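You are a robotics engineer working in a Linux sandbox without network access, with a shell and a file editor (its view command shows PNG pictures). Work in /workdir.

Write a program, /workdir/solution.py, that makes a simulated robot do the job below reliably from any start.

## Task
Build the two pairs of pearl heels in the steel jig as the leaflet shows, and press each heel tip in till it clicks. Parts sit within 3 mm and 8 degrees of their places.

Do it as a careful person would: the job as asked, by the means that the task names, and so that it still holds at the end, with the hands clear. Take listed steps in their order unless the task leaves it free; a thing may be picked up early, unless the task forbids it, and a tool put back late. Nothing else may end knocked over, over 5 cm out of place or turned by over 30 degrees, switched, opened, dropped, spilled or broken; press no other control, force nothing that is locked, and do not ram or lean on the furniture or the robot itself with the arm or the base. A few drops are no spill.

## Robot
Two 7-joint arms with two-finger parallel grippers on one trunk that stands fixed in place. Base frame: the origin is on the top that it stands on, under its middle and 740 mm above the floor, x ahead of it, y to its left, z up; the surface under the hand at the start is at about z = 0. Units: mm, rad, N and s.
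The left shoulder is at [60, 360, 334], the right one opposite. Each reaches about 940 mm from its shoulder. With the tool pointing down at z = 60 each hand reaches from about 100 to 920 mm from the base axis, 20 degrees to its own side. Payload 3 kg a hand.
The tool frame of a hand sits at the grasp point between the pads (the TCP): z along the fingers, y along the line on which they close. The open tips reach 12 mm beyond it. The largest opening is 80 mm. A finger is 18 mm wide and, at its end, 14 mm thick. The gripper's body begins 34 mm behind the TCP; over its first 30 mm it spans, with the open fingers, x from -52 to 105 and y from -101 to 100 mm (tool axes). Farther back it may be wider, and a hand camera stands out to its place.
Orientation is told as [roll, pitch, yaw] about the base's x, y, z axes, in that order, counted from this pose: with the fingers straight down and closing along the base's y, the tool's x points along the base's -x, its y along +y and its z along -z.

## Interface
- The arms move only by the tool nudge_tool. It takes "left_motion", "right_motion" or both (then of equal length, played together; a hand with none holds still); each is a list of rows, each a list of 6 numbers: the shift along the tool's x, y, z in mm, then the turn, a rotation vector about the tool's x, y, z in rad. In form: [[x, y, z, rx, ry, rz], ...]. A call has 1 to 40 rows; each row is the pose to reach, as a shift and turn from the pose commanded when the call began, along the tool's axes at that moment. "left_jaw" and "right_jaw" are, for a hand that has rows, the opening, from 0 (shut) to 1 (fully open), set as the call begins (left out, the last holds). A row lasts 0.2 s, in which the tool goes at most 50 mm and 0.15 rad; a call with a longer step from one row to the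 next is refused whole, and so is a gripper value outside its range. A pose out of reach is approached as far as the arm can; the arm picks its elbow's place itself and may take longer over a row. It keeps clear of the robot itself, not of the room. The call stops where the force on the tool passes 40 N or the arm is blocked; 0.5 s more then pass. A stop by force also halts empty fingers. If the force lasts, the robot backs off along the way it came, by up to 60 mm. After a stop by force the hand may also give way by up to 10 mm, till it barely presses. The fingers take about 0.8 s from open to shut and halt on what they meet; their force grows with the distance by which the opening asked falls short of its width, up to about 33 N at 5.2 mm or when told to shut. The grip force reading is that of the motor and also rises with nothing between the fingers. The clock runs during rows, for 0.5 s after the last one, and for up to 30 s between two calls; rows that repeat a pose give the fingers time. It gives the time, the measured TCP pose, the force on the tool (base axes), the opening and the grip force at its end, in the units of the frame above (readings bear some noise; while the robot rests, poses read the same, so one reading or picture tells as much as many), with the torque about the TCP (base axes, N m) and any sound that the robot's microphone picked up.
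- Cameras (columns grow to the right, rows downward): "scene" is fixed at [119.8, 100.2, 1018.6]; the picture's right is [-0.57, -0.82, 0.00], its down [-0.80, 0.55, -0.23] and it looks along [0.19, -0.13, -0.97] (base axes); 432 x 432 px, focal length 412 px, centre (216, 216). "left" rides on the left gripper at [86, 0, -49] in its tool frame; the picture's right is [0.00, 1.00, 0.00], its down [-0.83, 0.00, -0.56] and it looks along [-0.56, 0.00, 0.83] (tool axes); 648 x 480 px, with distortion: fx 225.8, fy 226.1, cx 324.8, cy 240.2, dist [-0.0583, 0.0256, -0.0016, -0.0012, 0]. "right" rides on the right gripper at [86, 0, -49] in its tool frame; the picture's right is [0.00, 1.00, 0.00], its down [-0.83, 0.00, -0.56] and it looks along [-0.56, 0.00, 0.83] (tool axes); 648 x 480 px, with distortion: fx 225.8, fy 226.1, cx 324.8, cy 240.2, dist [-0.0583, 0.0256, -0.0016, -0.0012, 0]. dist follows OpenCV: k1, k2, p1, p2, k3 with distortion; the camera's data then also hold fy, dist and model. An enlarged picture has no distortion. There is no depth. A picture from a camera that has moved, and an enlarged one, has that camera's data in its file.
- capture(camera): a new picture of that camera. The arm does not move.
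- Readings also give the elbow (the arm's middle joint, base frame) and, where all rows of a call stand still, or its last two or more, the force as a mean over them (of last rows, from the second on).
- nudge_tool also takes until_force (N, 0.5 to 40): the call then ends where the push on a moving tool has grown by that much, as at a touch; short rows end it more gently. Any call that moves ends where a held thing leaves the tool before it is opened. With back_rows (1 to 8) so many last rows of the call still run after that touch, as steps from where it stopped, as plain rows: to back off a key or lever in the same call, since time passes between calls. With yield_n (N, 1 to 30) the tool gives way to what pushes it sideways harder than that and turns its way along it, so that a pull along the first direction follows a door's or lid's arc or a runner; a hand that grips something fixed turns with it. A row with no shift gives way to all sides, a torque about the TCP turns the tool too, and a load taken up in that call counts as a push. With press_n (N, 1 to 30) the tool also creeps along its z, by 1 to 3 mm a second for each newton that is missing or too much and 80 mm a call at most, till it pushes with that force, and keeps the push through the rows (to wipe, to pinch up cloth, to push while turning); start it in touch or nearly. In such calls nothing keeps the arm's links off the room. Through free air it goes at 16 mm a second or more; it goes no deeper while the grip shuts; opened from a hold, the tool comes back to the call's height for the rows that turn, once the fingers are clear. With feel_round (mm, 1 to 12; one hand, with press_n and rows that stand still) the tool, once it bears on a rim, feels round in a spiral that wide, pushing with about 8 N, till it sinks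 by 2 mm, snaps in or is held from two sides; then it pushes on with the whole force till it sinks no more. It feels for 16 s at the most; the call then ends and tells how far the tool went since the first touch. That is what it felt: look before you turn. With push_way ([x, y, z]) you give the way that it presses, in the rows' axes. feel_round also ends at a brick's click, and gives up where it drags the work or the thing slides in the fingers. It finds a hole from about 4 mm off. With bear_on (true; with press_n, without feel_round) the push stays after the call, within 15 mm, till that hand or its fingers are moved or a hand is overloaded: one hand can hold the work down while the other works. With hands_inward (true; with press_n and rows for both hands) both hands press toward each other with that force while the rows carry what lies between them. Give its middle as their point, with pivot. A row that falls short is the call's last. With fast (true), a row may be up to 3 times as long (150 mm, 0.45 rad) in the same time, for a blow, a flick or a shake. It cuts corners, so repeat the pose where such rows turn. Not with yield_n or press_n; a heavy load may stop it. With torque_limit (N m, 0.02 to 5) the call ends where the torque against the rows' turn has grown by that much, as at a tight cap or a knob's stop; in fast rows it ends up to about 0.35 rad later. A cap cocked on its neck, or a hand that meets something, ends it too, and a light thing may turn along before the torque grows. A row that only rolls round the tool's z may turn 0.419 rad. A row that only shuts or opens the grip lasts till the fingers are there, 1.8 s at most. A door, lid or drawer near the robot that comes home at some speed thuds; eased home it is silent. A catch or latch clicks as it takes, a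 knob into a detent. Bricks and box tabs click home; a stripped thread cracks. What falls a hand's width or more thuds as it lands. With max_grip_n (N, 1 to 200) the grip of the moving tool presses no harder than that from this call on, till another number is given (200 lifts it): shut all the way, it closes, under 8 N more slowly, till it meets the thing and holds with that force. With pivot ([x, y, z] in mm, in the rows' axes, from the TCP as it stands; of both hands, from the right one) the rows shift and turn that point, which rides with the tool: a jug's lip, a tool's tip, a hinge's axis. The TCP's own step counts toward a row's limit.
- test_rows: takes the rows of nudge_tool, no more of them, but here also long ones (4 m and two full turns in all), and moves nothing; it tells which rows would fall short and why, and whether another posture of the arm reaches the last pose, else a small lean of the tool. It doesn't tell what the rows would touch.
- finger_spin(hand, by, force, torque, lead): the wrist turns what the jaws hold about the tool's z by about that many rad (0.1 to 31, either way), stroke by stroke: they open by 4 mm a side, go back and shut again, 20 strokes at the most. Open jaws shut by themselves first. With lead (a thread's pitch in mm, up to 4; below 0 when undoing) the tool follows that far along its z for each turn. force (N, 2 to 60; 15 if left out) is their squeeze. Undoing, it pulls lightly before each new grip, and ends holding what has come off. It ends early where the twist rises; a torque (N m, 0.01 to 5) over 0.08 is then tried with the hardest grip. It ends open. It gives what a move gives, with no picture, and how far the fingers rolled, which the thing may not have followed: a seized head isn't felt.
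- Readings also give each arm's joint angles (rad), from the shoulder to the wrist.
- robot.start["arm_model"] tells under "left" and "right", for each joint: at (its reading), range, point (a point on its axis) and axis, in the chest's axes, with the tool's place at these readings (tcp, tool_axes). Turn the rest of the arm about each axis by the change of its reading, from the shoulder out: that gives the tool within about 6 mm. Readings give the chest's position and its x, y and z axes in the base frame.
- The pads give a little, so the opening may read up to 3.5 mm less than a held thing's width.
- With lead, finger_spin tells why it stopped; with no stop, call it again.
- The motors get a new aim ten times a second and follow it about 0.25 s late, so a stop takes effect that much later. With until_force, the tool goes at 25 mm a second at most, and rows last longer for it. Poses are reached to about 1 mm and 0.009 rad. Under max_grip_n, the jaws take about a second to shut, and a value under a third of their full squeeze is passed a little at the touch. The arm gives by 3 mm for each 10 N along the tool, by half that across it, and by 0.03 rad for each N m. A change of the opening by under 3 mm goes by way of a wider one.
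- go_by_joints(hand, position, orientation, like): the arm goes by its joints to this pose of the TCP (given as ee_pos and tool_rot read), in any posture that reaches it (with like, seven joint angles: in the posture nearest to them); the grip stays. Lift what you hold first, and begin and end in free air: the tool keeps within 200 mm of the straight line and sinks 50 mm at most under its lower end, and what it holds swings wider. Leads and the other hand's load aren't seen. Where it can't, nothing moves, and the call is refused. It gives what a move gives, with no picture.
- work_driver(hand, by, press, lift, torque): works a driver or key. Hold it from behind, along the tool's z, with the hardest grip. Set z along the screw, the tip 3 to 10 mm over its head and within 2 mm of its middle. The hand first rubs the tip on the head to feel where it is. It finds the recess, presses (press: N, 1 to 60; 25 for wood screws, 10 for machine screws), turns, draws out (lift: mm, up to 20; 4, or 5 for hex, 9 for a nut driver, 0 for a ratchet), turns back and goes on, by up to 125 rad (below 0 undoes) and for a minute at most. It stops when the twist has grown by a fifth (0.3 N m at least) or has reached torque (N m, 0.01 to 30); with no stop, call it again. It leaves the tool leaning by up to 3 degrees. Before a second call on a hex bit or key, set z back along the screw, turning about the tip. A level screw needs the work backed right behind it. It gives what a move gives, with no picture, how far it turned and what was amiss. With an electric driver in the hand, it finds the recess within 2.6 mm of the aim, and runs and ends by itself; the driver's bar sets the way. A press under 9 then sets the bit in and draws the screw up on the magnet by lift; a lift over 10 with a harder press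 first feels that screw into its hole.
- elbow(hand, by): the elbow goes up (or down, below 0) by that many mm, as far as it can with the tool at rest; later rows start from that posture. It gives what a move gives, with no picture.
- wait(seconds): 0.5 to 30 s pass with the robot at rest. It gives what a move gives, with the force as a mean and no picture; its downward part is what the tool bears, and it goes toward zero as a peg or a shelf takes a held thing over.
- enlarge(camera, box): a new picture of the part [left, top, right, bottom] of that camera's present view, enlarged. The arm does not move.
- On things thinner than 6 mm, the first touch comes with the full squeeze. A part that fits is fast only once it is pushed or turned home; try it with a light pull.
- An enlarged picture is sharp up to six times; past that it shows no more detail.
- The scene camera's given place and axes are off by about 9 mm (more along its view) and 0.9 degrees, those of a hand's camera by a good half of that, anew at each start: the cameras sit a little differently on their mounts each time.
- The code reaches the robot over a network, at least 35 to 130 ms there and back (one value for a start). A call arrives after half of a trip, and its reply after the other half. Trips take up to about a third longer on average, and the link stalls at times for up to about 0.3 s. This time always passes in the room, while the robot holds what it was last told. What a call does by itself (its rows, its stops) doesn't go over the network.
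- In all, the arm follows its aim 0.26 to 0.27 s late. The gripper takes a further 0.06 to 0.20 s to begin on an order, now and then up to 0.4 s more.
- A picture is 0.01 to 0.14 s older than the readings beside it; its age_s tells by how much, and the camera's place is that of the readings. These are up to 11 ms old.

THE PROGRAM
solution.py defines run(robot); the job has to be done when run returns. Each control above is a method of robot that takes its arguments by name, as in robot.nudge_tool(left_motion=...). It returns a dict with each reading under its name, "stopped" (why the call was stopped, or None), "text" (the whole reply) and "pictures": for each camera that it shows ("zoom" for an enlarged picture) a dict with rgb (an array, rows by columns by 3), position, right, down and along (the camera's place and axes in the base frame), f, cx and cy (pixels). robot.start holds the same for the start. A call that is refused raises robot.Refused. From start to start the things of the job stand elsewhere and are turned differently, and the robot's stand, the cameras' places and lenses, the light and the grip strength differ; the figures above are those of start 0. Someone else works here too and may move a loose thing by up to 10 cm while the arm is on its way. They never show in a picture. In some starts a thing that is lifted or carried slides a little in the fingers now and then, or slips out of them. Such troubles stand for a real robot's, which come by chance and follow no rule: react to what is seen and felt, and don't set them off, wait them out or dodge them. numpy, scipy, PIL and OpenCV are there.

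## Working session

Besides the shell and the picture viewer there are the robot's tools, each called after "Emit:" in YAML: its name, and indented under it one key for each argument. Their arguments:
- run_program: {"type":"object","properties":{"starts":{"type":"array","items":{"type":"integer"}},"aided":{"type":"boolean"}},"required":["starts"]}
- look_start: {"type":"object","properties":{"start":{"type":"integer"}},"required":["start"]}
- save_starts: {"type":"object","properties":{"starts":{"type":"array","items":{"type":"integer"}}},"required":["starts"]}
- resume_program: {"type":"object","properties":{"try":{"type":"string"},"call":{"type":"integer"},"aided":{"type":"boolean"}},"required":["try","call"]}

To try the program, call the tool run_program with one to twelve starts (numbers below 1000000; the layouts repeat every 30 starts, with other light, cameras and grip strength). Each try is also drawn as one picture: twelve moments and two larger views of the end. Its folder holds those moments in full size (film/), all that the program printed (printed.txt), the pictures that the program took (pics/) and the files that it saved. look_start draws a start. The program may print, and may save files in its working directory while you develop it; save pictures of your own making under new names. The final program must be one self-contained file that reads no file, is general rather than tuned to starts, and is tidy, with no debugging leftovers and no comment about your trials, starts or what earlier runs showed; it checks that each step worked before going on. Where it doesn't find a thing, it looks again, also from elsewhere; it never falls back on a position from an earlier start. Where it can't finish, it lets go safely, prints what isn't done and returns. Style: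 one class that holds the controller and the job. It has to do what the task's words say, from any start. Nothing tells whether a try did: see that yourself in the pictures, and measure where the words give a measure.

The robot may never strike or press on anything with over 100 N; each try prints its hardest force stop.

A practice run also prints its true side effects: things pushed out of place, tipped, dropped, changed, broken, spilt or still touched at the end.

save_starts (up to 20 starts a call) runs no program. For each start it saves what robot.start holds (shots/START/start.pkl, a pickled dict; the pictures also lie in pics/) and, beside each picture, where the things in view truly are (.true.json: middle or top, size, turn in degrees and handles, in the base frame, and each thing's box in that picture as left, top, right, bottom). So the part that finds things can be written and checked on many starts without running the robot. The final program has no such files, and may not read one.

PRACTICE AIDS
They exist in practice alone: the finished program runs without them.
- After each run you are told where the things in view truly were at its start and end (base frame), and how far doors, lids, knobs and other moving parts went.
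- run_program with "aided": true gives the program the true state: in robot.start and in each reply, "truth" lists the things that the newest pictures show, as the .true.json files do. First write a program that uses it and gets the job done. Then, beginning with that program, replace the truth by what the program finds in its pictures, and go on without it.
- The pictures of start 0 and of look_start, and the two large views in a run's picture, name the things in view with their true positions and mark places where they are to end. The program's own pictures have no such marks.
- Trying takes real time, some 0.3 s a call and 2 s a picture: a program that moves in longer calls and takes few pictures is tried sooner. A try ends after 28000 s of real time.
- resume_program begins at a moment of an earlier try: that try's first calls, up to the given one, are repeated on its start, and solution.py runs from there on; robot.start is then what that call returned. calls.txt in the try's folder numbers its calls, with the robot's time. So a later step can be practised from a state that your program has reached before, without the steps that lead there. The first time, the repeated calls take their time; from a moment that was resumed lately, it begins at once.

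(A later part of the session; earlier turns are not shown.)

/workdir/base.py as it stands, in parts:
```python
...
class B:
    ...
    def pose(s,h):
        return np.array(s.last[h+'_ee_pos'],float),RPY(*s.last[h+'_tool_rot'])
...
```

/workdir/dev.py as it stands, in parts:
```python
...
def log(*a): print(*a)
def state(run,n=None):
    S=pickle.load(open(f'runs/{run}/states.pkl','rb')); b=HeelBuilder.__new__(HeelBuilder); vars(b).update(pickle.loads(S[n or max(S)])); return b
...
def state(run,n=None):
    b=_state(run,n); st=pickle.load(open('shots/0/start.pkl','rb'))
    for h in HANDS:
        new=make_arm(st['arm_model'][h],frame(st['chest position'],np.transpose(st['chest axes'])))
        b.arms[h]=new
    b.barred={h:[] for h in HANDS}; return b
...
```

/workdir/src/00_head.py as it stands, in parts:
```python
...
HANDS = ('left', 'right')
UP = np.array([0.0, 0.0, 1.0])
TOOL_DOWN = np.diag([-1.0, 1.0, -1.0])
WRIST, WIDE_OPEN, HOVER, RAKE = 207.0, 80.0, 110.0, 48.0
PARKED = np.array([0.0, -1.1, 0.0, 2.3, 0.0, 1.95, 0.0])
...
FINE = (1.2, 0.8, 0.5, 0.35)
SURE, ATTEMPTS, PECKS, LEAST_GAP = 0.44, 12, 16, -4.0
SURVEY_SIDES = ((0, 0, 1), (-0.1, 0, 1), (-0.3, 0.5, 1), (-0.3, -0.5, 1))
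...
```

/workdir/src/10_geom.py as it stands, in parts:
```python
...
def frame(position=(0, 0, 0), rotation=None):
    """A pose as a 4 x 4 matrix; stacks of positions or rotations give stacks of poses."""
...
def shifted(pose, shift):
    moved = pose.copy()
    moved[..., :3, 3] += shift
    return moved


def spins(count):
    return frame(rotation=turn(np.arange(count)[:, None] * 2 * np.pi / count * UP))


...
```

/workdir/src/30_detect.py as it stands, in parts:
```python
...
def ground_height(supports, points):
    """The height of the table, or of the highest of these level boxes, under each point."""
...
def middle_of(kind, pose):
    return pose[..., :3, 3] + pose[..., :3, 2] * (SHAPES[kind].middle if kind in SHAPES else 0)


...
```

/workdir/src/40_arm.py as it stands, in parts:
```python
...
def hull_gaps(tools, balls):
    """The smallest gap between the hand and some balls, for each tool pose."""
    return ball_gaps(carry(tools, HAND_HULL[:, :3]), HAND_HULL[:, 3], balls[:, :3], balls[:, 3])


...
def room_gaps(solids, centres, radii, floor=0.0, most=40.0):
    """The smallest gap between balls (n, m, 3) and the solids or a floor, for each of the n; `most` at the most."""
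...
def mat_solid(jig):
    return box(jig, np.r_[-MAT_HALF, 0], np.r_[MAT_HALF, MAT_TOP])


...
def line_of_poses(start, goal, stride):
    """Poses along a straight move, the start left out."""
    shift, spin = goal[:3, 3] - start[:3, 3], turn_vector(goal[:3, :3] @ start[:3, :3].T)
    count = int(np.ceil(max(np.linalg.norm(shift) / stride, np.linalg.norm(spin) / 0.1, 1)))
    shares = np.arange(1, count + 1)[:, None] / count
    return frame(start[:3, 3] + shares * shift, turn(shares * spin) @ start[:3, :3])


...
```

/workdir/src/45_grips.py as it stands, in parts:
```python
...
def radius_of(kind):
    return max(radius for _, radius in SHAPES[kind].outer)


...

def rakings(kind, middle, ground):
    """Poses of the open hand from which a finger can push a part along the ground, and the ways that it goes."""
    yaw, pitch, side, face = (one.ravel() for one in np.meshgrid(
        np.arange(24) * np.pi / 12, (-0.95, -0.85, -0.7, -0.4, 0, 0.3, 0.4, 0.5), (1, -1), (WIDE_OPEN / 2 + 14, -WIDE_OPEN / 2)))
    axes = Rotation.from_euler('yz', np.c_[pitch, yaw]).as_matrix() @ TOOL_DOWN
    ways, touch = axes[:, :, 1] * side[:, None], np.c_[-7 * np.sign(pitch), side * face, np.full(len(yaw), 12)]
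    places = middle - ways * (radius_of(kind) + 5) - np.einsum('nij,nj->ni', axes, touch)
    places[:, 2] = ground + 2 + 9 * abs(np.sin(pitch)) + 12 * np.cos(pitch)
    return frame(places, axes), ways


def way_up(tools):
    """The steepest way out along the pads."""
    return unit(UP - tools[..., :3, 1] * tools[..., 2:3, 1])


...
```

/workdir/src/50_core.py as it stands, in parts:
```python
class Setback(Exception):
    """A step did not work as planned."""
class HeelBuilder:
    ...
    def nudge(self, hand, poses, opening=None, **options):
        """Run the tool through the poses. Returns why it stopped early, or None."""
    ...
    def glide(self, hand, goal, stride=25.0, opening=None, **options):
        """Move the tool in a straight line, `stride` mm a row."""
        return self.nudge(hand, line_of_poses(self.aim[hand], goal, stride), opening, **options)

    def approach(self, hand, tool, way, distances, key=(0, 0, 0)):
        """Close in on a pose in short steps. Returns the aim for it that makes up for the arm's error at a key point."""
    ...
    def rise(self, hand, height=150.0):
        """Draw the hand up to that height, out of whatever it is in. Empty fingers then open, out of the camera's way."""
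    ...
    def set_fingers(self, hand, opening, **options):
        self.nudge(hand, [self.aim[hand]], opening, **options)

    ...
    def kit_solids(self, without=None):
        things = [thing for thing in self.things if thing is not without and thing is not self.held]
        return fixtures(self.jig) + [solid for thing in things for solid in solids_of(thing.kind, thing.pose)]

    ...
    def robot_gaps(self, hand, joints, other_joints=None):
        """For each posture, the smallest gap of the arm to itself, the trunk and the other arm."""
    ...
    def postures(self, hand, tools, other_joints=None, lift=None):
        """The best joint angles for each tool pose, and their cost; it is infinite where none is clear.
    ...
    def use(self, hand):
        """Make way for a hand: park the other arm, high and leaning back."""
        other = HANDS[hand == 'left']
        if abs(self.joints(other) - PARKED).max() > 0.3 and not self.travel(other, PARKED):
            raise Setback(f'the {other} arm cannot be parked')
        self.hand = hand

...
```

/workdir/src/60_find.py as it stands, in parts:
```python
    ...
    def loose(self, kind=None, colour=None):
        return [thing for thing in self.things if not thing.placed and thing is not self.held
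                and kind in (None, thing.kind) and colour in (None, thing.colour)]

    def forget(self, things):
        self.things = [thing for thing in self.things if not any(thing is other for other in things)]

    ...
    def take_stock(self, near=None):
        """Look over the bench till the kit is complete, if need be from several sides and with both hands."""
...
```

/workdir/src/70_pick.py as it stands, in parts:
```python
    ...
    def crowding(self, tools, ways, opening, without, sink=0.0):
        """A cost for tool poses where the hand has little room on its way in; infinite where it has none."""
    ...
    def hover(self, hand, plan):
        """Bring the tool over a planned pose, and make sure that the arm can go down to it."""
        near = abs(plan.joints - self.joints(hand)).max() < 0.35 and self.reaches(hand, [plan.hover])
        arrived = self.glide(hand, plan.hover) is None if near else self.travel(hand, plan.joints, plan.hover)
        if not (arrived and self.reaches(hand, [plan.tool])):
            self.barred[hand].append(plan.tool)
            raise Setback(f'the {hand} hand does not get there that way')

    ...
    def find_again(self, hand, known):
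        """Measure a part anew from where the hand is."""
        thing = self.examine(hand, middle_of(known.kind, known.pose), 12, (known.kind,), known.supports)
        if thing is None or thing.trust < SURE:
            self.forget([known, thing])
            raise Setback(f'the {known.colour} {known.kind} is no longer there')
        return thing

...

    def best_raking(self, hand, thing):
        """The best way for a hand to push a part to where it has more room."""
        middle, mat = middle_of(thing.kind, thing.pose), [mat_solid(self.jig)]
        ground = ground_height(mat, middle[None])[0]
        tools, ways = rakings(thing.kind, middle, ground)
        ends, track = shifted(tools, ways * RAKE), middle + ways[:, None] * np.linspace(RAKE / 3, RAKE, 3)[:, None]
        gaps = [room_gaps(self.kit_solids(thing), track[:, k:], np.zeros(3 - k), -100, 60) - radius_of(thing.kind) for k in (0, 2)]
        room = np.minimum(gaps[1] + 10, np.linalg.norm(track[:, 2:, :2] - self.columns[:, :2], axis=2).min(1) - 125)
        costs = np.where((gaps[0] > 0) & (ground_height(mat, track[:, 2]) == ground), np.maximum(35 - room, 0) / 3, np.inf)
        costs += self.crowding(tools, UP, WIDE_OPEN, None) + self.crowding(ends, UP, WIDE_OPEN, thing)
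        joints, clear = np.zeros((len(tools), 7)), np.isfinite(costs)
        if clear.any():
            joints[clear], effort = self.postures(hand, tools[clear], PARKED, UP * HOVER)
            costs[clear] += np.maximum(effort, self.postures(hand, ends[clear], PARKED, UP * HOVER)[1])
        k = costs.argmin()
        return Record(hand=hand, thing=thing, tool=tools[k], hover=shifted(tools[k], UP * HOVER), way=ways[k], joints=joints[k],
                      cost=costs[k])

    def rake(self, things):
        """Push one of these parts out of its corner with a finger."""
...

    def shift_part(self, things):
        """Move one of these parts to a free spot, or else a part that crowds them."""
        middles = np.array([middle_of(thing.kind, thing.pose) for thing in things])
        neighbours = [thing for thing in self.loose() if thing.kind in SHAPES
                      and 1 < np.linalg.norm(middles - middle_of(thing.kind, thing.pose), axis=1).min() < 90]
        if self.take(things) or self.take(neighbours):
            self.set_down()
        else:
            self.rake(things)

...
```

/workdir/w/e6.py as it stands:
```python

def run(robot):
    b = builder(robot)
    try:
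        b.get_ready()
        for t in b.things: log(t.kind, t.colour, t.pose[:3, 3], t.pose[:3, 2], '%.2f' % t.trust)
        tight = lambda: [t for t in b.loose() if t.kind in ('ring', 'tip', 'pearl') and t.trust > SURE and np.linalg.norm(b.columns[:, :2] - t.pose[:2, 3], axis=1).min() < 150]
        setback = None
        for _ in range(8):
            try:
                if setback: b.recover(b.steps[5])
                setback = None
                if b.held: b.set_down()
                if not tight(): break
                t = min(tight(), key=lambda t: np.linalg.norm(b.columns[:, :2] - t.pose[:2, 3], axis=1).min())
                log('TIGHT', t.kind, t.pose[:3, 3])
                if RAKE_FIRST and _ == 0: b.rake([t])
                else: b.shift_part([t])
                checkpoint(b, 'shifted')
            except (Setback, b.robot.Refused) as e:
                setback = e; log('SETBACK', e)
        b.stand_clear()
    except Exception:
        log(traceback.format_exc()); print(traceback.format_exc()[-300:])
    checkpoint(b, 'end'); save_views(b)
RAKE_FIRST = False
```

```bash
cd /workdir && cat runs/021_start3/printed.txt;  for s in 3 16 4; do echo "== $s"; sed -n '/^tip black/,$p' runs/021_start$s/log.txt | grep -v -E "^(block|ring|pearl|tip|keeper) " | cut -c1-260 | head -42; done
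```

```text
== 3
TIGHT ring [ 184.34 -323.13   12.74]
  81 go r t 157 [229.4, -360.2, 559.2] [0.002, 0.01, 0.002] F [-0.4, -0.9, 0.8] w 79.8 0.1   
  82 go l t 159 [411.8, 10.9, 469.2] [-0.221, -0.244, -1.494] F [-0.9, 0.5, 0.7] w 80.3 0.1   
  83 go l t 161 [182.9, -323.7, 134.8] [-0.005, -0.524, -2.702] F [0.6, -0.5, -0.4] w 80.3 0.2   
SETBACK the silver ring is not as it seemed
  88 nu l t 167 [183.3, -323.6, 150.6] [-0.005, -0.524, -2.7] F [-0.2, 0.8, 0.6] w 80.3 0.0   
TIGHT ring [ 183.63 -323.17   12.75]
rake 7.781453135474475 left [ 0.26  0.97 -0.  ] [-0.38  0.1  -0.92] [ 183.63 -323.17   12.75]
89 go_by_joints REFUSED it found no way there; nothing moved {'hand': 'left', 'position': [187.742, -300.98, 135.563], 'orientation': [0.0, -0.4, 2.88], 'like': [1.153, 0.736, 0.183, 1.497, 0.243, 1.137, -2.229]}
90 left hand would fall short: row 8 (row 8: the arm would meet the other arm; short by 5.0 mm and 0.07 rad; no clear posture reaches the last pose from here; it does with the tool turned by [-0.07, -0.244, 0.0] rad about the base axes)
SETBACK the left hand does not get there that way
TIGHT ring [ 183.63 -323.17   12.75]
rake 14.309348224240454 left [ 0.5  -0.87  0.  ] [-0.34 -0.19 -0.92] [ 183.63 -323.17   12.75]
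  92 nu l t 172 [193.1, -343.9, 135.8] [0.001, -0.396, -2.615] F [-0.4, -0.8, -0.2] w 80.3 0.1   
93 left hand would fall short: row 1 (row 1: the arm would meet the robot's body; short by 64.0 mm and 0.0 rad; no clear posture reaches the last pose from here; it does with the tool turned by [0.209, 0.122, -0.105] rad about the base axes)
SETBACK the left hand does not get there that way
  94 nu l t 173 [193.4, -343.4, 150.2] [0.003, -0.396, -2.616] F [0.2, 0.0, -0.4] w 80.3 0.0   
TIGHT ring [ 183.63 -323.17   12.75]
rake inf left [0. 1. 0.] [ 0.81  0.   -0.58] [ 183.63 -323.17   12.75]
SETBACK there is no way to take the silver ring
TIGHT ring [ 183.63 -323.17   12.75]
rake inf left [0. 1. 0.] [ 0.81  0.   -0.58] [ 183.63 -323.17   12.75]
SETBACK there is no way to take the silver ring
TIGHT ring [ 183.63 -323.17   12.75]
rake inf left [0. 1. 0.] [ 0.81  0.   -0.58] [ 183.63 -323.17   12.75]
SETBACK there is no way to take the silver ring
TIGHT ring [ 183.63 -323.17   12.75]
rake inf left [0. 1. 0.] [ 0.81  0.   -0.58] [ 183.63 -323.17   12.75]
SETBACK there is no way to take the silver ring
TIGHT ring [ 183.63 -323.17   12.75]
rake inf left [0. 1. 0.] [ 0.81  0.   -0.58] [ 183.63 -323.17   12.75]
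SETBACK there is no way to take the silver ring
  95 go l t 186 [447.3, 27.0, 441.8] [0.04, 0.047, -1.379] F [0.3, -0.6, 0.0] w 80.3 0.1   
  96 go l t 188 [230.0, 360.2, 559.7] [-0.003, 0.007, -0.005] F [-0.8, 0.3, 0.0] w 80.3 0.0   
== CHECKPOINT 96 end cpu 106
== 16
TIGHT ring [ 182.5  -321.22   12.78]
  74 go r t 139 [371.3, -164.8, 232.8] [-0.229, 0.436, 0.01] F [-0.3, 0.1, -0.6] w 80.1 0.0   
  75 go r t 141 [185.4, -320.9, 135.7] [0.0, 0.875, -0.051] F [0.4, 0.0, 0.0] w 80.1 0.1   
  81 nu r t 148 [185.3, -321.9, 135.1] [0.002, 0.873, -0.038] F [-0.2, -0.4, -0.2] w 80.1 0.1   
  83 nu r t 152 [185.5, -321.3, 70.4] [0.002, 0.873, -0.038] F [0.4, -0.5, -0.4] w 38.7 0.0 {'until_force': 10, 'right_jaw': 0.49}  
take ring gold trust 0.89 sup 0.68 [ 181.58 -321.74   12.98] [0.2  0.1  1.55] [-0.06 -0.04  1.  ] cost 13.57 True
  85 nu r t 154 [185.0, -321.7, 48.6] [0.002, 0.873, -0.038] F [-0.1, 0.3, 0.6] w 38.7 0.2 {'until_force': 8}  
  86 nu r t 155 [185.3, -321.7, 40.9] [0.002, 0.873, -0.038] F [0.1, 0.0, -0.2] w 38.7 0.0 {'until_force': 8}  
  87 nu r t 156 [184.6, -321.9, 34.3] [0.002, 0.873, -0.038] F [-1.0, 0.7, 0.5] w 38.7 0.1 {'until_force': 8}  
  88 nu r t 158 [184.9, -322.0, 27.5] [0.002, 0.871, -0.038] F [-1.1, 0.2, 0.6] w 38.7 0.0 {'until_force': 5}  
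at [-0.11 -0.24  0.49]
  89 nu r t 159 [184.8, -322.0, 27.4] [0.002, 0.871, -0.038] F [0.3, -0.4, 0.0] w 23.8 29.0 {'right_jaw': 0.0}  
  90 nu r t 162 [184.7, -321.8, 137.0] [0.001, 0.873, -0.039] F [-0.7, -0.1, -0.9] w 23.8 29.1   
  91 go r t 167 [434.2, -537.1, 135.7] [-0.006, 0.904, -0.527] F [-0.8, -0.1, -0.7] w 23.8 28.6   
  92 nu r t 172 [433.6, -537.6, 46.0] [-0.006, 0.904, -0.527] F [0.6, -0.2, -0.7] w 23.8 28.9 {'until_force': 8}  
  93 nu r t 175 [433.4, -537.3, 27.1] [-0.006, 0.904, -0.527] F [0.2, -0.3, 0.1] w 23.8 29.4 {'until_force': 4} stopped in row 16 (right hand): FORCE 
  94 nu r t 177 [433.4, -537.3, 27.0] [-0.006, 0.904, -0.527] F [-1.3, 0.5, -0.4] w 33.5 0.0 {'right_jaw': 0.42}  
  95 nu r t 179 [433.5, -537.7, 150.2] [-0.006, 0.904, -0.527] F [-0.2, -0.3, -0.9] w 33.5 0.0   
  96 nu r t 180 [433.8, -537.8, 150.4] [-0.006, 0.904, -0.527] F [0.3, 0.0, -0.7] w 79.8 0.0 {'right_jaw': 1.0}  
  97 go r t 182 [486.8, -568.6, 259.6] [-0.003, 0.41, -0.526] F [0.4, 0.6, 0.7] w 79.8 0.1   
== CHECKPOINT 102 shifted cpu 93
  103 go r t 196 [230.0, -359.5, 559.2] [0.0, 0.004, -0.002] F [-1.0, -0.7, -0.1] w 79.8 0.1   
== CHECKPOINT 103 end cpu 93
== 4
TIGHT ring [134.82 443.21   3.73]
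rake inf right [0. 1. 0.] [ 0.81  0.   -0.58] [134.82 443.21   3.73]
SETBACK there is no way to take the silver ring
TIGHT ring [134.82 443.21   3.73]
rake inf right [0. 1. 0.] [ 0.81  0.   -0.58] [134.82 443.21   3.73]
SETBACK there is no way to take the silver ring
TIGHT ring [134.82 443.21   3.73]
rake inf right [0. 1. 0.] [ 0.81  0.   -0.58] [134.82 443.21   3.73]
SETBACK there is no way to take the silver ring
TIGHT ring [134.82 443.21   3.73]
rake inf right [0. 1. 0.] [ 0.81  0.   -0.58] [134.82 443.21   3.73]
SETBACK there is no way to take the silver ring
TIGHT ring [134.82 443.21   3.73]
rake inf right [0. 1. 0.] [ 0.81  0.   -0.58] [134.82 443.21   3.73]
SETBACK there is no way to take the silver ring
TIGHT ring [134.82 443.21   3.73]
rake inf right [0. 1. 0.] [ 0.81  0.   -0.58] [134.82 443.21   3.73]
SETBACK there is no way to take the silver ring
TIGHT ring [134.82 443.21   3.73]
rake inf right [0. 1. 0.] [ 0.81  0.   -0.58] [134.82 443.21   3.73]
SETBACK there is no way to take the silver ring
TIGHT ring [134.82 443.21   3.73]
rake inf right [0. 1. 0.] [ 0.81  0.   -0.58] [134.82 443.21   3.73]
SETBACK there is no way to take the silver ring
  76 go l t 157 [230.1, 359.8, 559.4] [0.005, 0.005, -0.002] F [0.2, -0.8, 0.0] w 80.1 0.1   
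== CHECKPOINT 76 end cpu 101
```

```bash
cd /workdir && python - <<'E'
import re
p='src/45_grips.py'; s=open(p).read()
a=s.index('def rakings('); b=s.index('def way_up(')
s=s[:a]+'''def fingertip_poses(point):
    """Poses of the open hand in which the lowest edge of one finger rests on a point."""
    yaw, pitch, side = (one.ravel() for one in np.meshgrid(
        np.arange(36) * np.pi / 18, (-1.05, -0.95, -0.85, -0.7, -0.4, 0, 0.3, 0.45), (1, -1)))
    axes = Rotation.from_euler('yz', np.c_[pitch, yaw]).as_matrix() @ TOOL_DOWN
    edge = np.c_[-9 * np.sign(pitch), side * (WIDE_OPEN / 2 + 5), np.full(len(yaw), 12)]
    return frame(point - np.einsum('nij,nj->ni', axes, edge), axes)


'''+s[b:]
open(p,'w').write(s)
p='src/70_pick.py'; s=open(p).read()
a=s.index('    def best_raking('); b=s.index('    def shift_part(')
s=s[:a]+'''    def best_drag(self, hand, thing):
        """The best way for a fingertip to draw a part along the ground, to where it has more room."""
        middle, mat = middle_of(thing.kind, thing.pose), [mat_solid(self.jig)]
        ground = ground_height(mat, middle[None])[0]
        shifts = spins(24)[:, :3, 0] * DRAG
        track = middle + shifts[:, None] * np.linspace(1 / 3, 1, 3)[:, None]
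        gaps = [room_gaps(self.kit_solids(thing), track[:, k:], np.zeros(3 - k), -100, 60) - radius_of(thing.kind) for k in (0, 2)]
        room = np.minimum(gaps[1] + 10, np.linalg.norm(track[:, 2:, :2] - self.columns[:, :2], axis=2).min(1) - 125)
        room[(gaps[0] < 0) | (ground_height(mat, track[:, 2]) != ground)] = -np.inf
        tools = fingertip_poses(np.r_[middle[:2], 2 * middle[2] - ground])
        tools = tools[hull_gaps(tools, self.columns) > LEAST_GAP]
        best = Record(cost=np.inf)
        for way in np.argsort(-room)[:4 * bool(len(tools))]:
            ends = shifted(tools, shifts[way])
            costs = self.crowding(tools, UP, WIDE_OPEN, thing) + self.crowding(ends, UP, WIDE_OPEN, thing) + max(35 - room[way], 0) / 3
            clear = np.flatnonzero(np.isfinite(costs))
            if len(clear):
                joints, effort = self.postures(hand, tools[clear], PARKED, UP * HOVER)
                costs = costs[clear] + np.maximum(effort, self.postures(hand, ends[clear], PARKED, UP * HOVER)[1])
                if costs.min() < best.cost:
                    tool = tools[clear[costs.argmin()]]
                    best = Record(hand=hand, thing=thing, tool=tool, hover=shifted(tool, UP * HOVER), shift=shifts[way],
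                                  joints=joints[costs.argmin()], cost=costs.min())
        return best

    def drag(self, things):
        """Draw one of these parts out of its corner, with a fingertip pressed lightly on it."""
        plan = min((self.best_drag(hand, thing) for hand in self.mat for thing in things), key=lambda plan: plan.cost)
        if not np.isfinite(plan.cost):
            raise Setback(f'there is no way to take the {things[0].colour} {things[0].kind}')
        log('drag', plan.cost, plan.hand, plan.shift, plan.tool[:3, 2], plan.thing.pose[:3, 3], hull_gaps(plan.tool[None], self.columns))
        hand, known = plan.hand, plan.thing
        self.use(hand)
        self.hover(hand, plan)
        self.set_fingers(hand, WIDE_OPEN)
        thing = self.find_again(hand, known)
        tool = shifted(plan.tool, (middle_of(thing.kind, thing.pose) - middle_of(known.kind, known.pose)) * (1, 1, 0))
        self.forget([thing])
        if not self.glide(hand, shifted(tool, UP * 25), 5, until_force=8):
            self.glide(hand, shifted(self.approach(hand, tool, UP, (14, 8, 4)), -UP * 3), 1.2, until_force=3)
            down = (-UP @ self.aim[hand][:3, :3]).tolist()
            self.nudge(hand, [self.aim[hand]] * 4 + list(line_of_poses(self.aim[hand], shifted(self.aim[hand], plan.shift), 2)),
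                       press_n=4, push_way=down)
            self.aim[hand] = self.tool(hand)
        self.rise(hand)
        self.take_stock(thing.pose[:3, 3])

'''+s[b:]
s=s.replace('self.rake(things)','self.drag(things)')
open(p,'w').write(s)
E
sed -i 's/HOVER, RAKE = 207.0, 80.0, 110.0, 48.0/HOVER, DRAG = 207.0, 80.0, 110.0, 45.0/; s/0.44, 12, 16, -4.0/0.44, 12, 16, -1.0/' src/00_head.py; sed -i 's/b.rake(/b.drag(/' w/e6.py
export OMP_NUM_THREADS=1 OPENBLAS_NUM_THREADS=1; cat > w/a.py <<'E'
from dev import *
import time
for run in ('021_start3','021_start4','019_start6','019_start12','019_start16','017_start2','017_start7','017_start8'):
    b=state(run); print(run)
    b.things=[x for x in b.things if x.trust>SURE]; b.held=None
    for t in b.loose():
        if np.linalg.norm(b.columns[:,:2]-t.pose[:2,3],axis=1).min()>155: continue
        print(' ',t.kind,t.pose[:3,3],t.pose[:3,2])
        for h in HANDS:
            t0=time.time(); p=b.best_drag(h,t)
            if np.isfinite(p.cost): print('    ',h,'cost %.2f'%p.cost,p.shift,p.tool[:3,2],p.tool[:3,3],'gap',hull_gaps(np.array([p.tool,shifted(p.tool,p.shift)]),b.columns),b.robot_gaps(h,p.joints[None],PARKED),'%.1fs'%(time.time()-t0))
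E
./py w/a.py
```

```text
021_start3
  ring [ 183.63 -323.17   12.75] [-0. -0.  1.]
     left cost 5.13 [11.65 43.47  0.  ] [-0.39  0.   -0.92] [ 180.02 -278.17   31.04] gap [ 8.09 30.41] [12.44] 0.8s
021_start4
  block [186.59 345.36   9.08] [0. 0. 1.]
     left cost 6.72 [ 22.5  -38.97   0.  ] [-0.74 -0.13 -0.66] [181.81 390.24  63.84] gap [16.59 25.65] [33.04] 3.1s
     right cost 5.77 [22.5  38.97  0.  ] [-0.71  0.26 -0.66] [174.1  302.05  63.84] gap [16.29 20.81] [32.77] 1.6s
  ring [134.82 443.21   3.73] [0. 0. 1.]
  ring [175.14 264.03   9.09] [-0.52  0.03  0.85]
     left cost 8.60 [-11.65 -43.47   0.  ] [ 0.  0. -1.] [219.46 271.85  30.18] gap [ 2.39 33.43] [3.62] 2.9s
     right cost 0.95 [-22.5  -38.97   0.  ] [-0.37  0.13 -0.92] [156.35 222.99  32.74] gap [29.03 33.1 ] [31.23] 1.7s
019_start6
  ring [  80.82 -494.97    4.2 ] [-0.09 -0.01  1.  ]
019_start12
  ring [ 192.21 -308.42   12.71] [-0.  0.  1.]
     left cost 1.43 [ 0. 45.  0.] [-0.39  0.   -0.92] [ 188.59 -263.42   30.97] gap [21.44 32.89] [24.34] 1.0s
019_start16
  ring [ 193.45 -433.22   12.78] [0. 0. 1.]
  ring [ 181.71 -321.68   12.79] [0. 0. 1.]
     left cost 4.19 [ 38.97 -22.5    0.  ] [-0.39  0.   -0.92] [ 178.09 -276.68   31.15] gap [ 7.43 30.57] [11.08] 1.0s
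017_start2
  ring [ 202.39 -416.56   12.7 ] [-0.  0.  1.]
     right cost 8.48 [ 11.65 -43.47   0.  ] [ 0.  0. -1.] [ 236.86 -387.64   28.4 ] gap [12.67 44.22] [2.56] 2.6s
017_start7
  tip [ 143.01 -243.57   17.31] [-0.  0.  1.]
     left cost 1.02 [-22.5   38.97   0.  ] [-0.32 -0.56 -0.76] [ 182.4  -265.34   49.6 ] gap [25.97 47.91] [36.63] 2.2s
     right cost 2.43 [-22.5   38.97   0.  ] [-0.22 -0.61 -0.76] [ 185.58 -258.17   49.6 ] gap [24.98 49.74] [35.72] 3.2s
  pearl [ 178.24 -289.14   17.39] [-0.05 -0.    1.  ]
     left cost 6.03 [ 0. 45.  0.] [-0.49 -0.41 -0.76] [ 207.81 -323.07   49.76] gap [21.02 49.8 ] [31.64] 1.2s
     right cost 7.52 [ 0. 45.  0.] [-0.49 -0.41 -0.76] [ 207.81 -323.07   49.76] gap [21.02 49.8 ] [31.64] 1.9s
  tip [206.58 376.79  26.36] [-0.  0.  1.]
     left cost 1.78 [45.  0.  0.] [-0.74 -0.13 -0.66] [201.79 421.64  58.39] gap [34.71 79.45] [47.03] 2.9s
     right cost 0.96 [45.  0.  0.] [-0.37 -0.13 -0.92] [218.57 333.26  58.27] gap [25.43 69.36] [40.31] 1.3s
017_start8
  tip [ 192.35 -318.98   26.39] [-0.  0.  1.]
     left cost 1.82 [ 0. 45.  0.] [-0.61 -0.22 -0.76] [ 177.75 -276.4    58.76] gap [23.87 41.23] [37.31] 1.6s
     right cost 3.46 [ 0. 45.  0.] [-0.61 -0.22 -0.76] [ 177.75 -276.4    58.76] gap [23.87 41.23] [37.31] 2.5s
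```

```bash
cd /workdir && export OMP_NUM_THREADS=1 OPENBLAS_NUM_THREADS=1; cat > w/b.py <<'E'
from dev import *
for run,h,at in (('021_start4','left',(135,443)),('019_start6','right',(81,-495))):
    b=state(run); b.things=[x for x in b.things if x.trust>SURE]; b.held=None
    t=min(b.loose(),key=lambda t:np.linalg.norm(t.pose[:2,3]-at))
    tools=fingertip_poses(t.pose[:3,3]+UP*3.75); g=hull_gaps(tools,b.columns); o=np.argsort(-g)[:14]; tools,g=tools[o],g[o]
    c=b.crowding(tools,UP,80,t); j,e=b.postures(h,tools,PARKED); j2,e2=b.postures(h,tools,PARKED,UP*110); e3=b.postures(h,tools,PARKED,UP*110-tools[:,:3,2]*(1,1,0)*50)[1]
    for k in range(len(tools)): print(tools[k,:3,2],tools[k,:3,3],'gap %.1f crowd %.1f post %.1f hover %.1f back %.1f'%(g[k],c[k],e[k],e2[k],e3[k]),j[k])
    middle=t.pose[:3,3]; shifts = spins(24)[:, :3, 0] * DRAG; track = middle + shifts[:, None] * np.linspace(1 / 3, 1, 3)[:, None]
    print(np.linalg.norm(track[:, 2:, :2] - b.columns[:, :2], axis=2).min(1), ground_height([mat_solid(b.jig)], track[:, 2]))
E
./py w/b.py
```

```text
[-0.3  -0.82 -0.5 ] [ 94.56 464.18  21.26] gap 3.8 crowd inf post 5.4 hover 5.8 back 5.4 [-1.23  0.41 -0.    2.83 -0.01  0.95 -3.14]
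[-0.75 -0.43 -0.5 ] [162.46 407.21  21.26] gap 3.4 crowd inf post 5.4 hover 5.8 back 5.4 [-0.49  0.41  0.    2.82  0.04  0.96 -3.14]
[-0.43 -0.75 -0.5 ] [ 98.81 470.85  21.26] gap 3.0 crowd inf post 5.5 hover 5.9 back 5.5 [-1.12  0.41 -0.01  2.81 -0.09  0.96 -3.14]
[-0.28 -0.76 -0.58] [ 94.08 462.86  21.79] gap 2.7 crowd inf post 6.1 hover 6.6 back 6.1 [-1.23  0.34 -0.    2.91 -0.02  0.85 -3.14]
[-0.66 -0.56 -0.5 ] [168.29 412.55  21.26] gap 2.5 crowd inf post 5.6 hover 6.0 back 5.6 [-0.6   0.41  0.01  2.81  0.12  0.97 -3.15]
[-0.7  -0.41 -0.58] [161.24 406.5   21.79] gap 2.3 crowd inf post 6.2 hover 6.7 back 6.2 [-0.48  0.34  0.01  2.9   0.05  0.85 -3.15]
[-0.56 -0.66 -0.5 ] [104.16 476.68  21.26] gap 2.1 crowd inf post 5.7 hover 6.1 back 5.7 [-1.01  0.42 -0.02  2.8  -0.16  0.98 -3.14]
[-0.41 -0.7  -0.58] [ 98.11 469.63  21.79] gap 1.9 crowd inf post 6.2 hover 6.7 back 6.2 [-1.89  0.44  0.56  2.86 -0.49  0.95 -2.84]
[-0.56 -0.66 -0.5 ] [173.1  418.83  21.26] gap 1.5 crowd inf post 5.9 hover 6.2 back 5.9 [-0.71  0.42  0.02  2.8   0.19  0.98 -3.15]
[-0.62 -0.52 -0.58] [167.21 411.65  21.79] gap 1.3 crowd inf post 6.3 hover 6.7 back 6.3 [-0.59  0.35  0.02  2.88  0.13  0.87 -3.15]
[-0.66 -0.56 -0.5 ] [110.44 481.5   21.26] gap 1.1 crowd inf post 6.0 hover 6.3 back 6.0 [-0.9   0.42 -0.03  2.79 -0.23  0.98 -3.14]
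[-0.52 -0.62 -0.58] [103.26 475.61  21.79] gap 0.9 crowd inf post 6.4 hover 6.8 back 6.4 [-1.81  0.45  0.58  2.85 -0.57  0.99 -2.83]
[-0.38 -0.65 -0.66] [ 97.39 468.38  22.17] gap 0.7 crowd inf post 7.1 hover 7.2 back 7.1 [ 0.77 -0.56 -2.27  2.9  -0.81  1.   -2.62]
[-0.43 -0.75 -0.5 ] [176.76 425.85  21.26] gap 0.5 crowd inf post 6.2 hover 6.4 back 6.2 [-0.82  0.42  0.03  2.79  0.26  0.98 -3.15]
[145.8  151.55 155.24 156.79 156.14 153.32 148.4  141.51 132.87 122.77 111.59  99.88  88.36  78.09  70.46  66.94  68.44  74.55  83.92  95.07 106.81 118.29 128.89 138.17] [0. 0. 0. 0. 0. 0. 0. 0. 0. 0. 0. 0. 0. 0. 0. 0. 0. 0. 0. 0. 0. 0. 0. 0.]
[-0.3   0.82 -0.5 ] [ 125.14 -485.15   21.72] gap 26.1 crowd inf post 1.0 hover 1.3 back 1.0 [-1.17  0.43  0.01  2.75  0.06  1.02 -3.14]
[ 0.    0.87 -0.5 ] [  35.82 -500.9    21.72] gap 26.0 crowd inf post 1.0 hover 1.3 back 1.0 [-1.64  0.43 -0.01  2.74 -0.08  1.02 -3.14]
[-0.15  0.85 -0.5 ] [ 126.17 -492.99   21.72] gap 25.1 crowd inf post 1.0 hover 1.3 back 1.0 [-1.27  0.43  0.02  2.73  0.14  1.03 -3.13]
[-0.15  0.85 -0.5 ] [  37.54 -508.62   21.72] gap 25.0 crowd inf post 1.0 hover 1.3 back 1.0 [-1.54  0.43 -0.02  2.73 -0.16  1.03 -3.15]
[-0.43  0.75 -0.5 ] [ 122.76 -477.6    21.72] gap 24.9 crowd inf post 1.1 hover 1.4 back 1.1 [-1.06  0.42 -0.    2.77 -0.02  1.   -3.14]
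[-0.28  0.76 -0.58] [ 124.66 -483.83   22.25] gap 24.9 crowd inf post 1.3 hover 1.7 back 1.3 [-1.16  0.36  0.01  2.82  0.07  0.91 -3.14]
[ 0.    0.81 -0.58] [  35.82 -499.49   22.25] gap 24.8 crowd inf post 1.3 hover 1.7 back 1.3 [-1.65  0.36 -0.01  2.82 -0.09  0.92 -3.14]
[ 0.    0.87 -0.5 ] [ 125.82 -500.9    21.72] gap 24.1 crowd inf post 1.1 hover 1.3 back 1.1 [-1.38  0.43  0.03  2.72  0.22  1.03 -3.13]
[-0.3   0.82 -0.5 ] [  40.56 -515.93   21.72] gap 24.0 crowd inf post 1.1 hover 1.3 back 1.1 [-1.43  0.43 -0.04  2.72 -0.24  1.03 -3.16]
[-0.14  0.8  -0.58] [ 125.92 -491.61   22.25] gap 23.9 crowd inf post 1.3 hover 1.6 back 1.3 [-1.26  0.36  0.02  2.81  0.15  0.92 -3.14]
[-0.14  0.8  -0.58] [  37.29 -507.24   22.25] gap 23.8 crowd inf post 1.3 hover 1.6 back 1.3 [-1.55  0.36 -0.03  2.8  -0.17  0.92 -3.15]
[-0.41  0.7  -0.58] [ 122.06 -476.39   22.25] gap 23.8 crowd inf post 1.5 hover 1.9 back 1.5 [-1.06  0.35 -0.    2.84 -0.02  0.9  -3.14]
[-0.26  0.71 -0.66] [ 124.16 -482.47   22.63] gap 23.7 crowd inf post 1.8 hover 2.2 back 1.8 [-1.15  0.29  0.01  2.89  0.08  0.8  -3.14]
[ 0.    0.75 -0.66] [  35.82 -498.04   22.63] gap 23.6 crowd inf post 1.8 hover 2.1 back 1.8 [-1.66  0.29 -0.01  2.89 -0.1   0.81 -3.14]
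[150.12 139.03 127.33 115.76 105.28  97.06  92.32  91.95  96.   103.55 113.64 125.05 136.79 148.07 158.3  167.04 173.94 178.67 181.16 181.35 179.23 174.87 168.4  160.05] [0. 0. 0. 0. 0. 0. 0. 0. 0. 0. 0. 0. 0. 0. 0. 0. 0. 0. 0. 0. 0. 0. 0. 0.]
```

```bash
cd /workdir && ls && wc -l src/*.py && cat mk.sh && ls runs | tail -30 && cat w/e2.py && cat w/e6.py && cat w/spy.py
```

```text
ba.py
base.py
dev.py
dv.py
fs.py
gv.py
kin.py
mk.sh
mont.py
pics
prof.py
py
runs
shots
shp.py
solution.py
src
st.py
start0
tile.py
tr.py
v
w
    74 src/00_head.py
    82 src/10_geom.py
   217 src/20_contour.py
   161 src/25_models.py
   258 src/30_detect.py
   256 src/40_arm.py
   112 src/45_grips.py
   271 src/50_core.py
   123 src/60_find.py
   318 src/70_pick.py
   144 src/80_place.py
   106 src/90_job.py
  2122 total
#!/bin/bash
# usage: mk.sh [extra dev files...]
cd /workdir; cat src/*.py "$@" > solution.py; python -c "import ast;ast.parse(open('solution.py').read())"; wc -l solution.py
009_start37
009_start42
009_start45
009_start46
010_start0
011_start0
012_start0
013_start0
014_start0
015_start0
016_start0
017_start1
017_start2
017_start7
017_start8
018_start0
018_start2
019_start11
019_start12
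019_start15
019_start16
019_start3
019_start4
019_start5
019_start6
020_start0
020_start7
021_start16
021_start3
021_start4
_ready = HeelBuilder.get_ready
def get_ready(b):
    if b.jig is None:
        _ready(b)
        for t in b.things: log(t.kind, t.colour, t.pose[:3, 3], t.pose[:3, 2], '%.2f' % t.trust)
        checkpoint(b, 'ready')
HeelBuilder.get_ready = get_ready
_carry_out = HeelBuilder.carry_out
def carry_out(b, step):
    if not step.done:
        _carry_out(b, step); checkpoint(b, 'done %d' % b.steps.index(step) if 0 else 'done'); save_views(b) if 0 else None
HeelBuilder.carry_out = carry_out
def run(robot):
    b = builder(robot)
    try:
        b.build()
    except Exception:
        log(traceback.format_exc()); print(traceback.format_exc()[-300:])
    checkpoint(b, 'end'); save_views(b)

def run(robot):
    b = builder(robot)
    try:
        b.get_ready()
        for t in b.things: log(t.kind, t.colour, t.pose[:3, 3], t.pose[:3, 2], '%.2f' % t.trust)
        tight = lambda: [t for t in b.loose() if t.kind in ('ring', 'tip', 'pearl') and t.trust > SURE and np.linalg.norm(b.columns[:, :2] - t.pose[:2, 3], axis=1).min() < 150]
        setback = None
        for _ in range(8):
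            try:
                if setback: b.recover(b.steps[5])
                setback = None
                if b.held: b.set_down()
                if not tight(): break
                t = min(tight(), key=lambda t: np.linalg.norm(b.columns[:, :2] - t.pose[:2, 3], axis=1).min())
                log('TIGHT', t.kind, t.pose[:3, 3])
                if RAKE_FIRST and _ == 0: b.drag([t])
                else: b.shift_part([t])
                checkpoint(b, 'shifted')
            except (Setback, b.robot.Refused) as e:
                setback = e; log('SETBACK', e)
        b.stand_clear()
    except Exception:
        log(traceback.format_exc()); print(traceback.format_exc()[-300:])
    checkpoint(b, 'end'); save_views(b)
RAKE_FIRST = False


import pickle, time, io, sys, base64, zlib, traceback
np.set_printoptions(precision=2, suppress=True, linewidth=200)
LOGF = open('log.txt', 'w')
def log(*a): print(*a, file=LOGF, flush=True)
class Spy:
    def __init__(s, robot, n=0):
        s.r, s.start, s.Refused, s.n, s.truth, s.all = robot, robot.start, robot.Refused, n, None, {}
    def __getattr__(s, name):
        def call(**kw):
            s.n += 1
            try: r = getattr(s.r, name)(**kw)
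            except s.r.Refused as e:
                log(s.n, name, 'REFUSED', e, {k: (np.round(v, 3).tolist() if k != 'hand' else v) for k, v in kw.items() if 'motion' not in k}); raise
            s.truth = r.get('truth')
            if name == 'test_rows' and 'short' in r['text']: log(s.n, r['text'])
            if name in ('go_by_joints', 'nudge_tool', 'wait'):
                h = kw.get('hand') or ('left' if 'left_motion' in kw else 'right')
                extra = {k: v for k, v in r.items() if k not in ('t', 'text', 'pictures', 'stopped', 'truth') and not k.startswith(('left', 'right', 'chest', 'stopped'))}
                log(' ', s.n, name[:2], h[0], 't', round(r['t']), r[h + '_ee_pos'], r[h + '_tool_rot'], 'F', r[h + '_contact_force'], 'w', r[h + '_width'], r[h + '_finger_force'],
                    {k: (round(v, 2) if isinstance(v, float) else v) for k, v in kw.items() if 'motion' not in k and k not in ('hand', 'position', 'orientation', 'like', 'push_way')} or '', (r['stopped'] or '').replace('the force on the tool changed by as much as was asked', 'FORCE').split(';')[0], extra or '')
            return r
        return call
def slim(v):
    return Record(**{**vars(v), 'blurs': {}})
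VIEWS = []
_look = HeelBuilder.look
def look_and_keep(self, hand, point, radius):
    for old in VIEWS[-6:-5]: pack(old)
    v = _look(self, hand, point, radius); v.n = self.robot.n; v.by = sys._getframe(1).f_code.co_name; v.point = np.array(point)
    v.truth = self.robot.truth; v.held = self.held and (self.held.kind, self.held.grip.copy()); VIEWS.append(v)
    return v
HeelBuilder.look = look_and_keep
def pack(v):
    k = [i for i, w in enumerate(VIEWS) if w is v][0]; v.blurs = {}
    if v.rgb is None: return
    w = slim(v); w.jpg = cv2.imencode('.jpg', v.rgb, [cv2.IMWRITE_JPEG_QUALITY, 95, cv2.IMWRITE_JPEG_SAMPLING_FACTOR, cv2.IMWRITE_JPEG_SAMPLING_FACTOR_444])[1]; w.rgb = None; VIEWS[k] = w
def save_views(b):
    for v in list(VIEWS): pack(v)
    pickle.dump(dict(views=VIEWS, jig=b.jig, mount=b.mount), open('views.pkl', 'wb'))
STATES = {}
def checkpoint(b, tag):
    for t in b.things: t.view = None
    d = {k: v for k, v in vars(b).items() if k not in ('robot', 'reading')}
    d['lens'] = {h: {**l, 'rgb': np.zeros((480, 648, 0))} for h, l in b.lens.items()}
    d['reading'] = {k: v for k, v in b.reading.items() if k not in ('pictures', 'truth', 'arm_model')}
    STATES[b.robot.n] = pickle.dumps(d); pickle.dump(STATES, open('states.pkl', 'wb'))
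    log('== CHECKPOINT', b.robot.n, tag, 'cpu %.0f' % time.process_time())
def builder(robot):
    if RESUME is None: return HeelBuilder(Spy(robot))
    b = HeelBuilder.__new__(HeelBuilder); vars(b).update(pickle.loads(zlib.decompress(base64.b64decode(RESUME[1])))); b.robot = Spy(robot, RESUME[0])
    return b
RESUME = None
```

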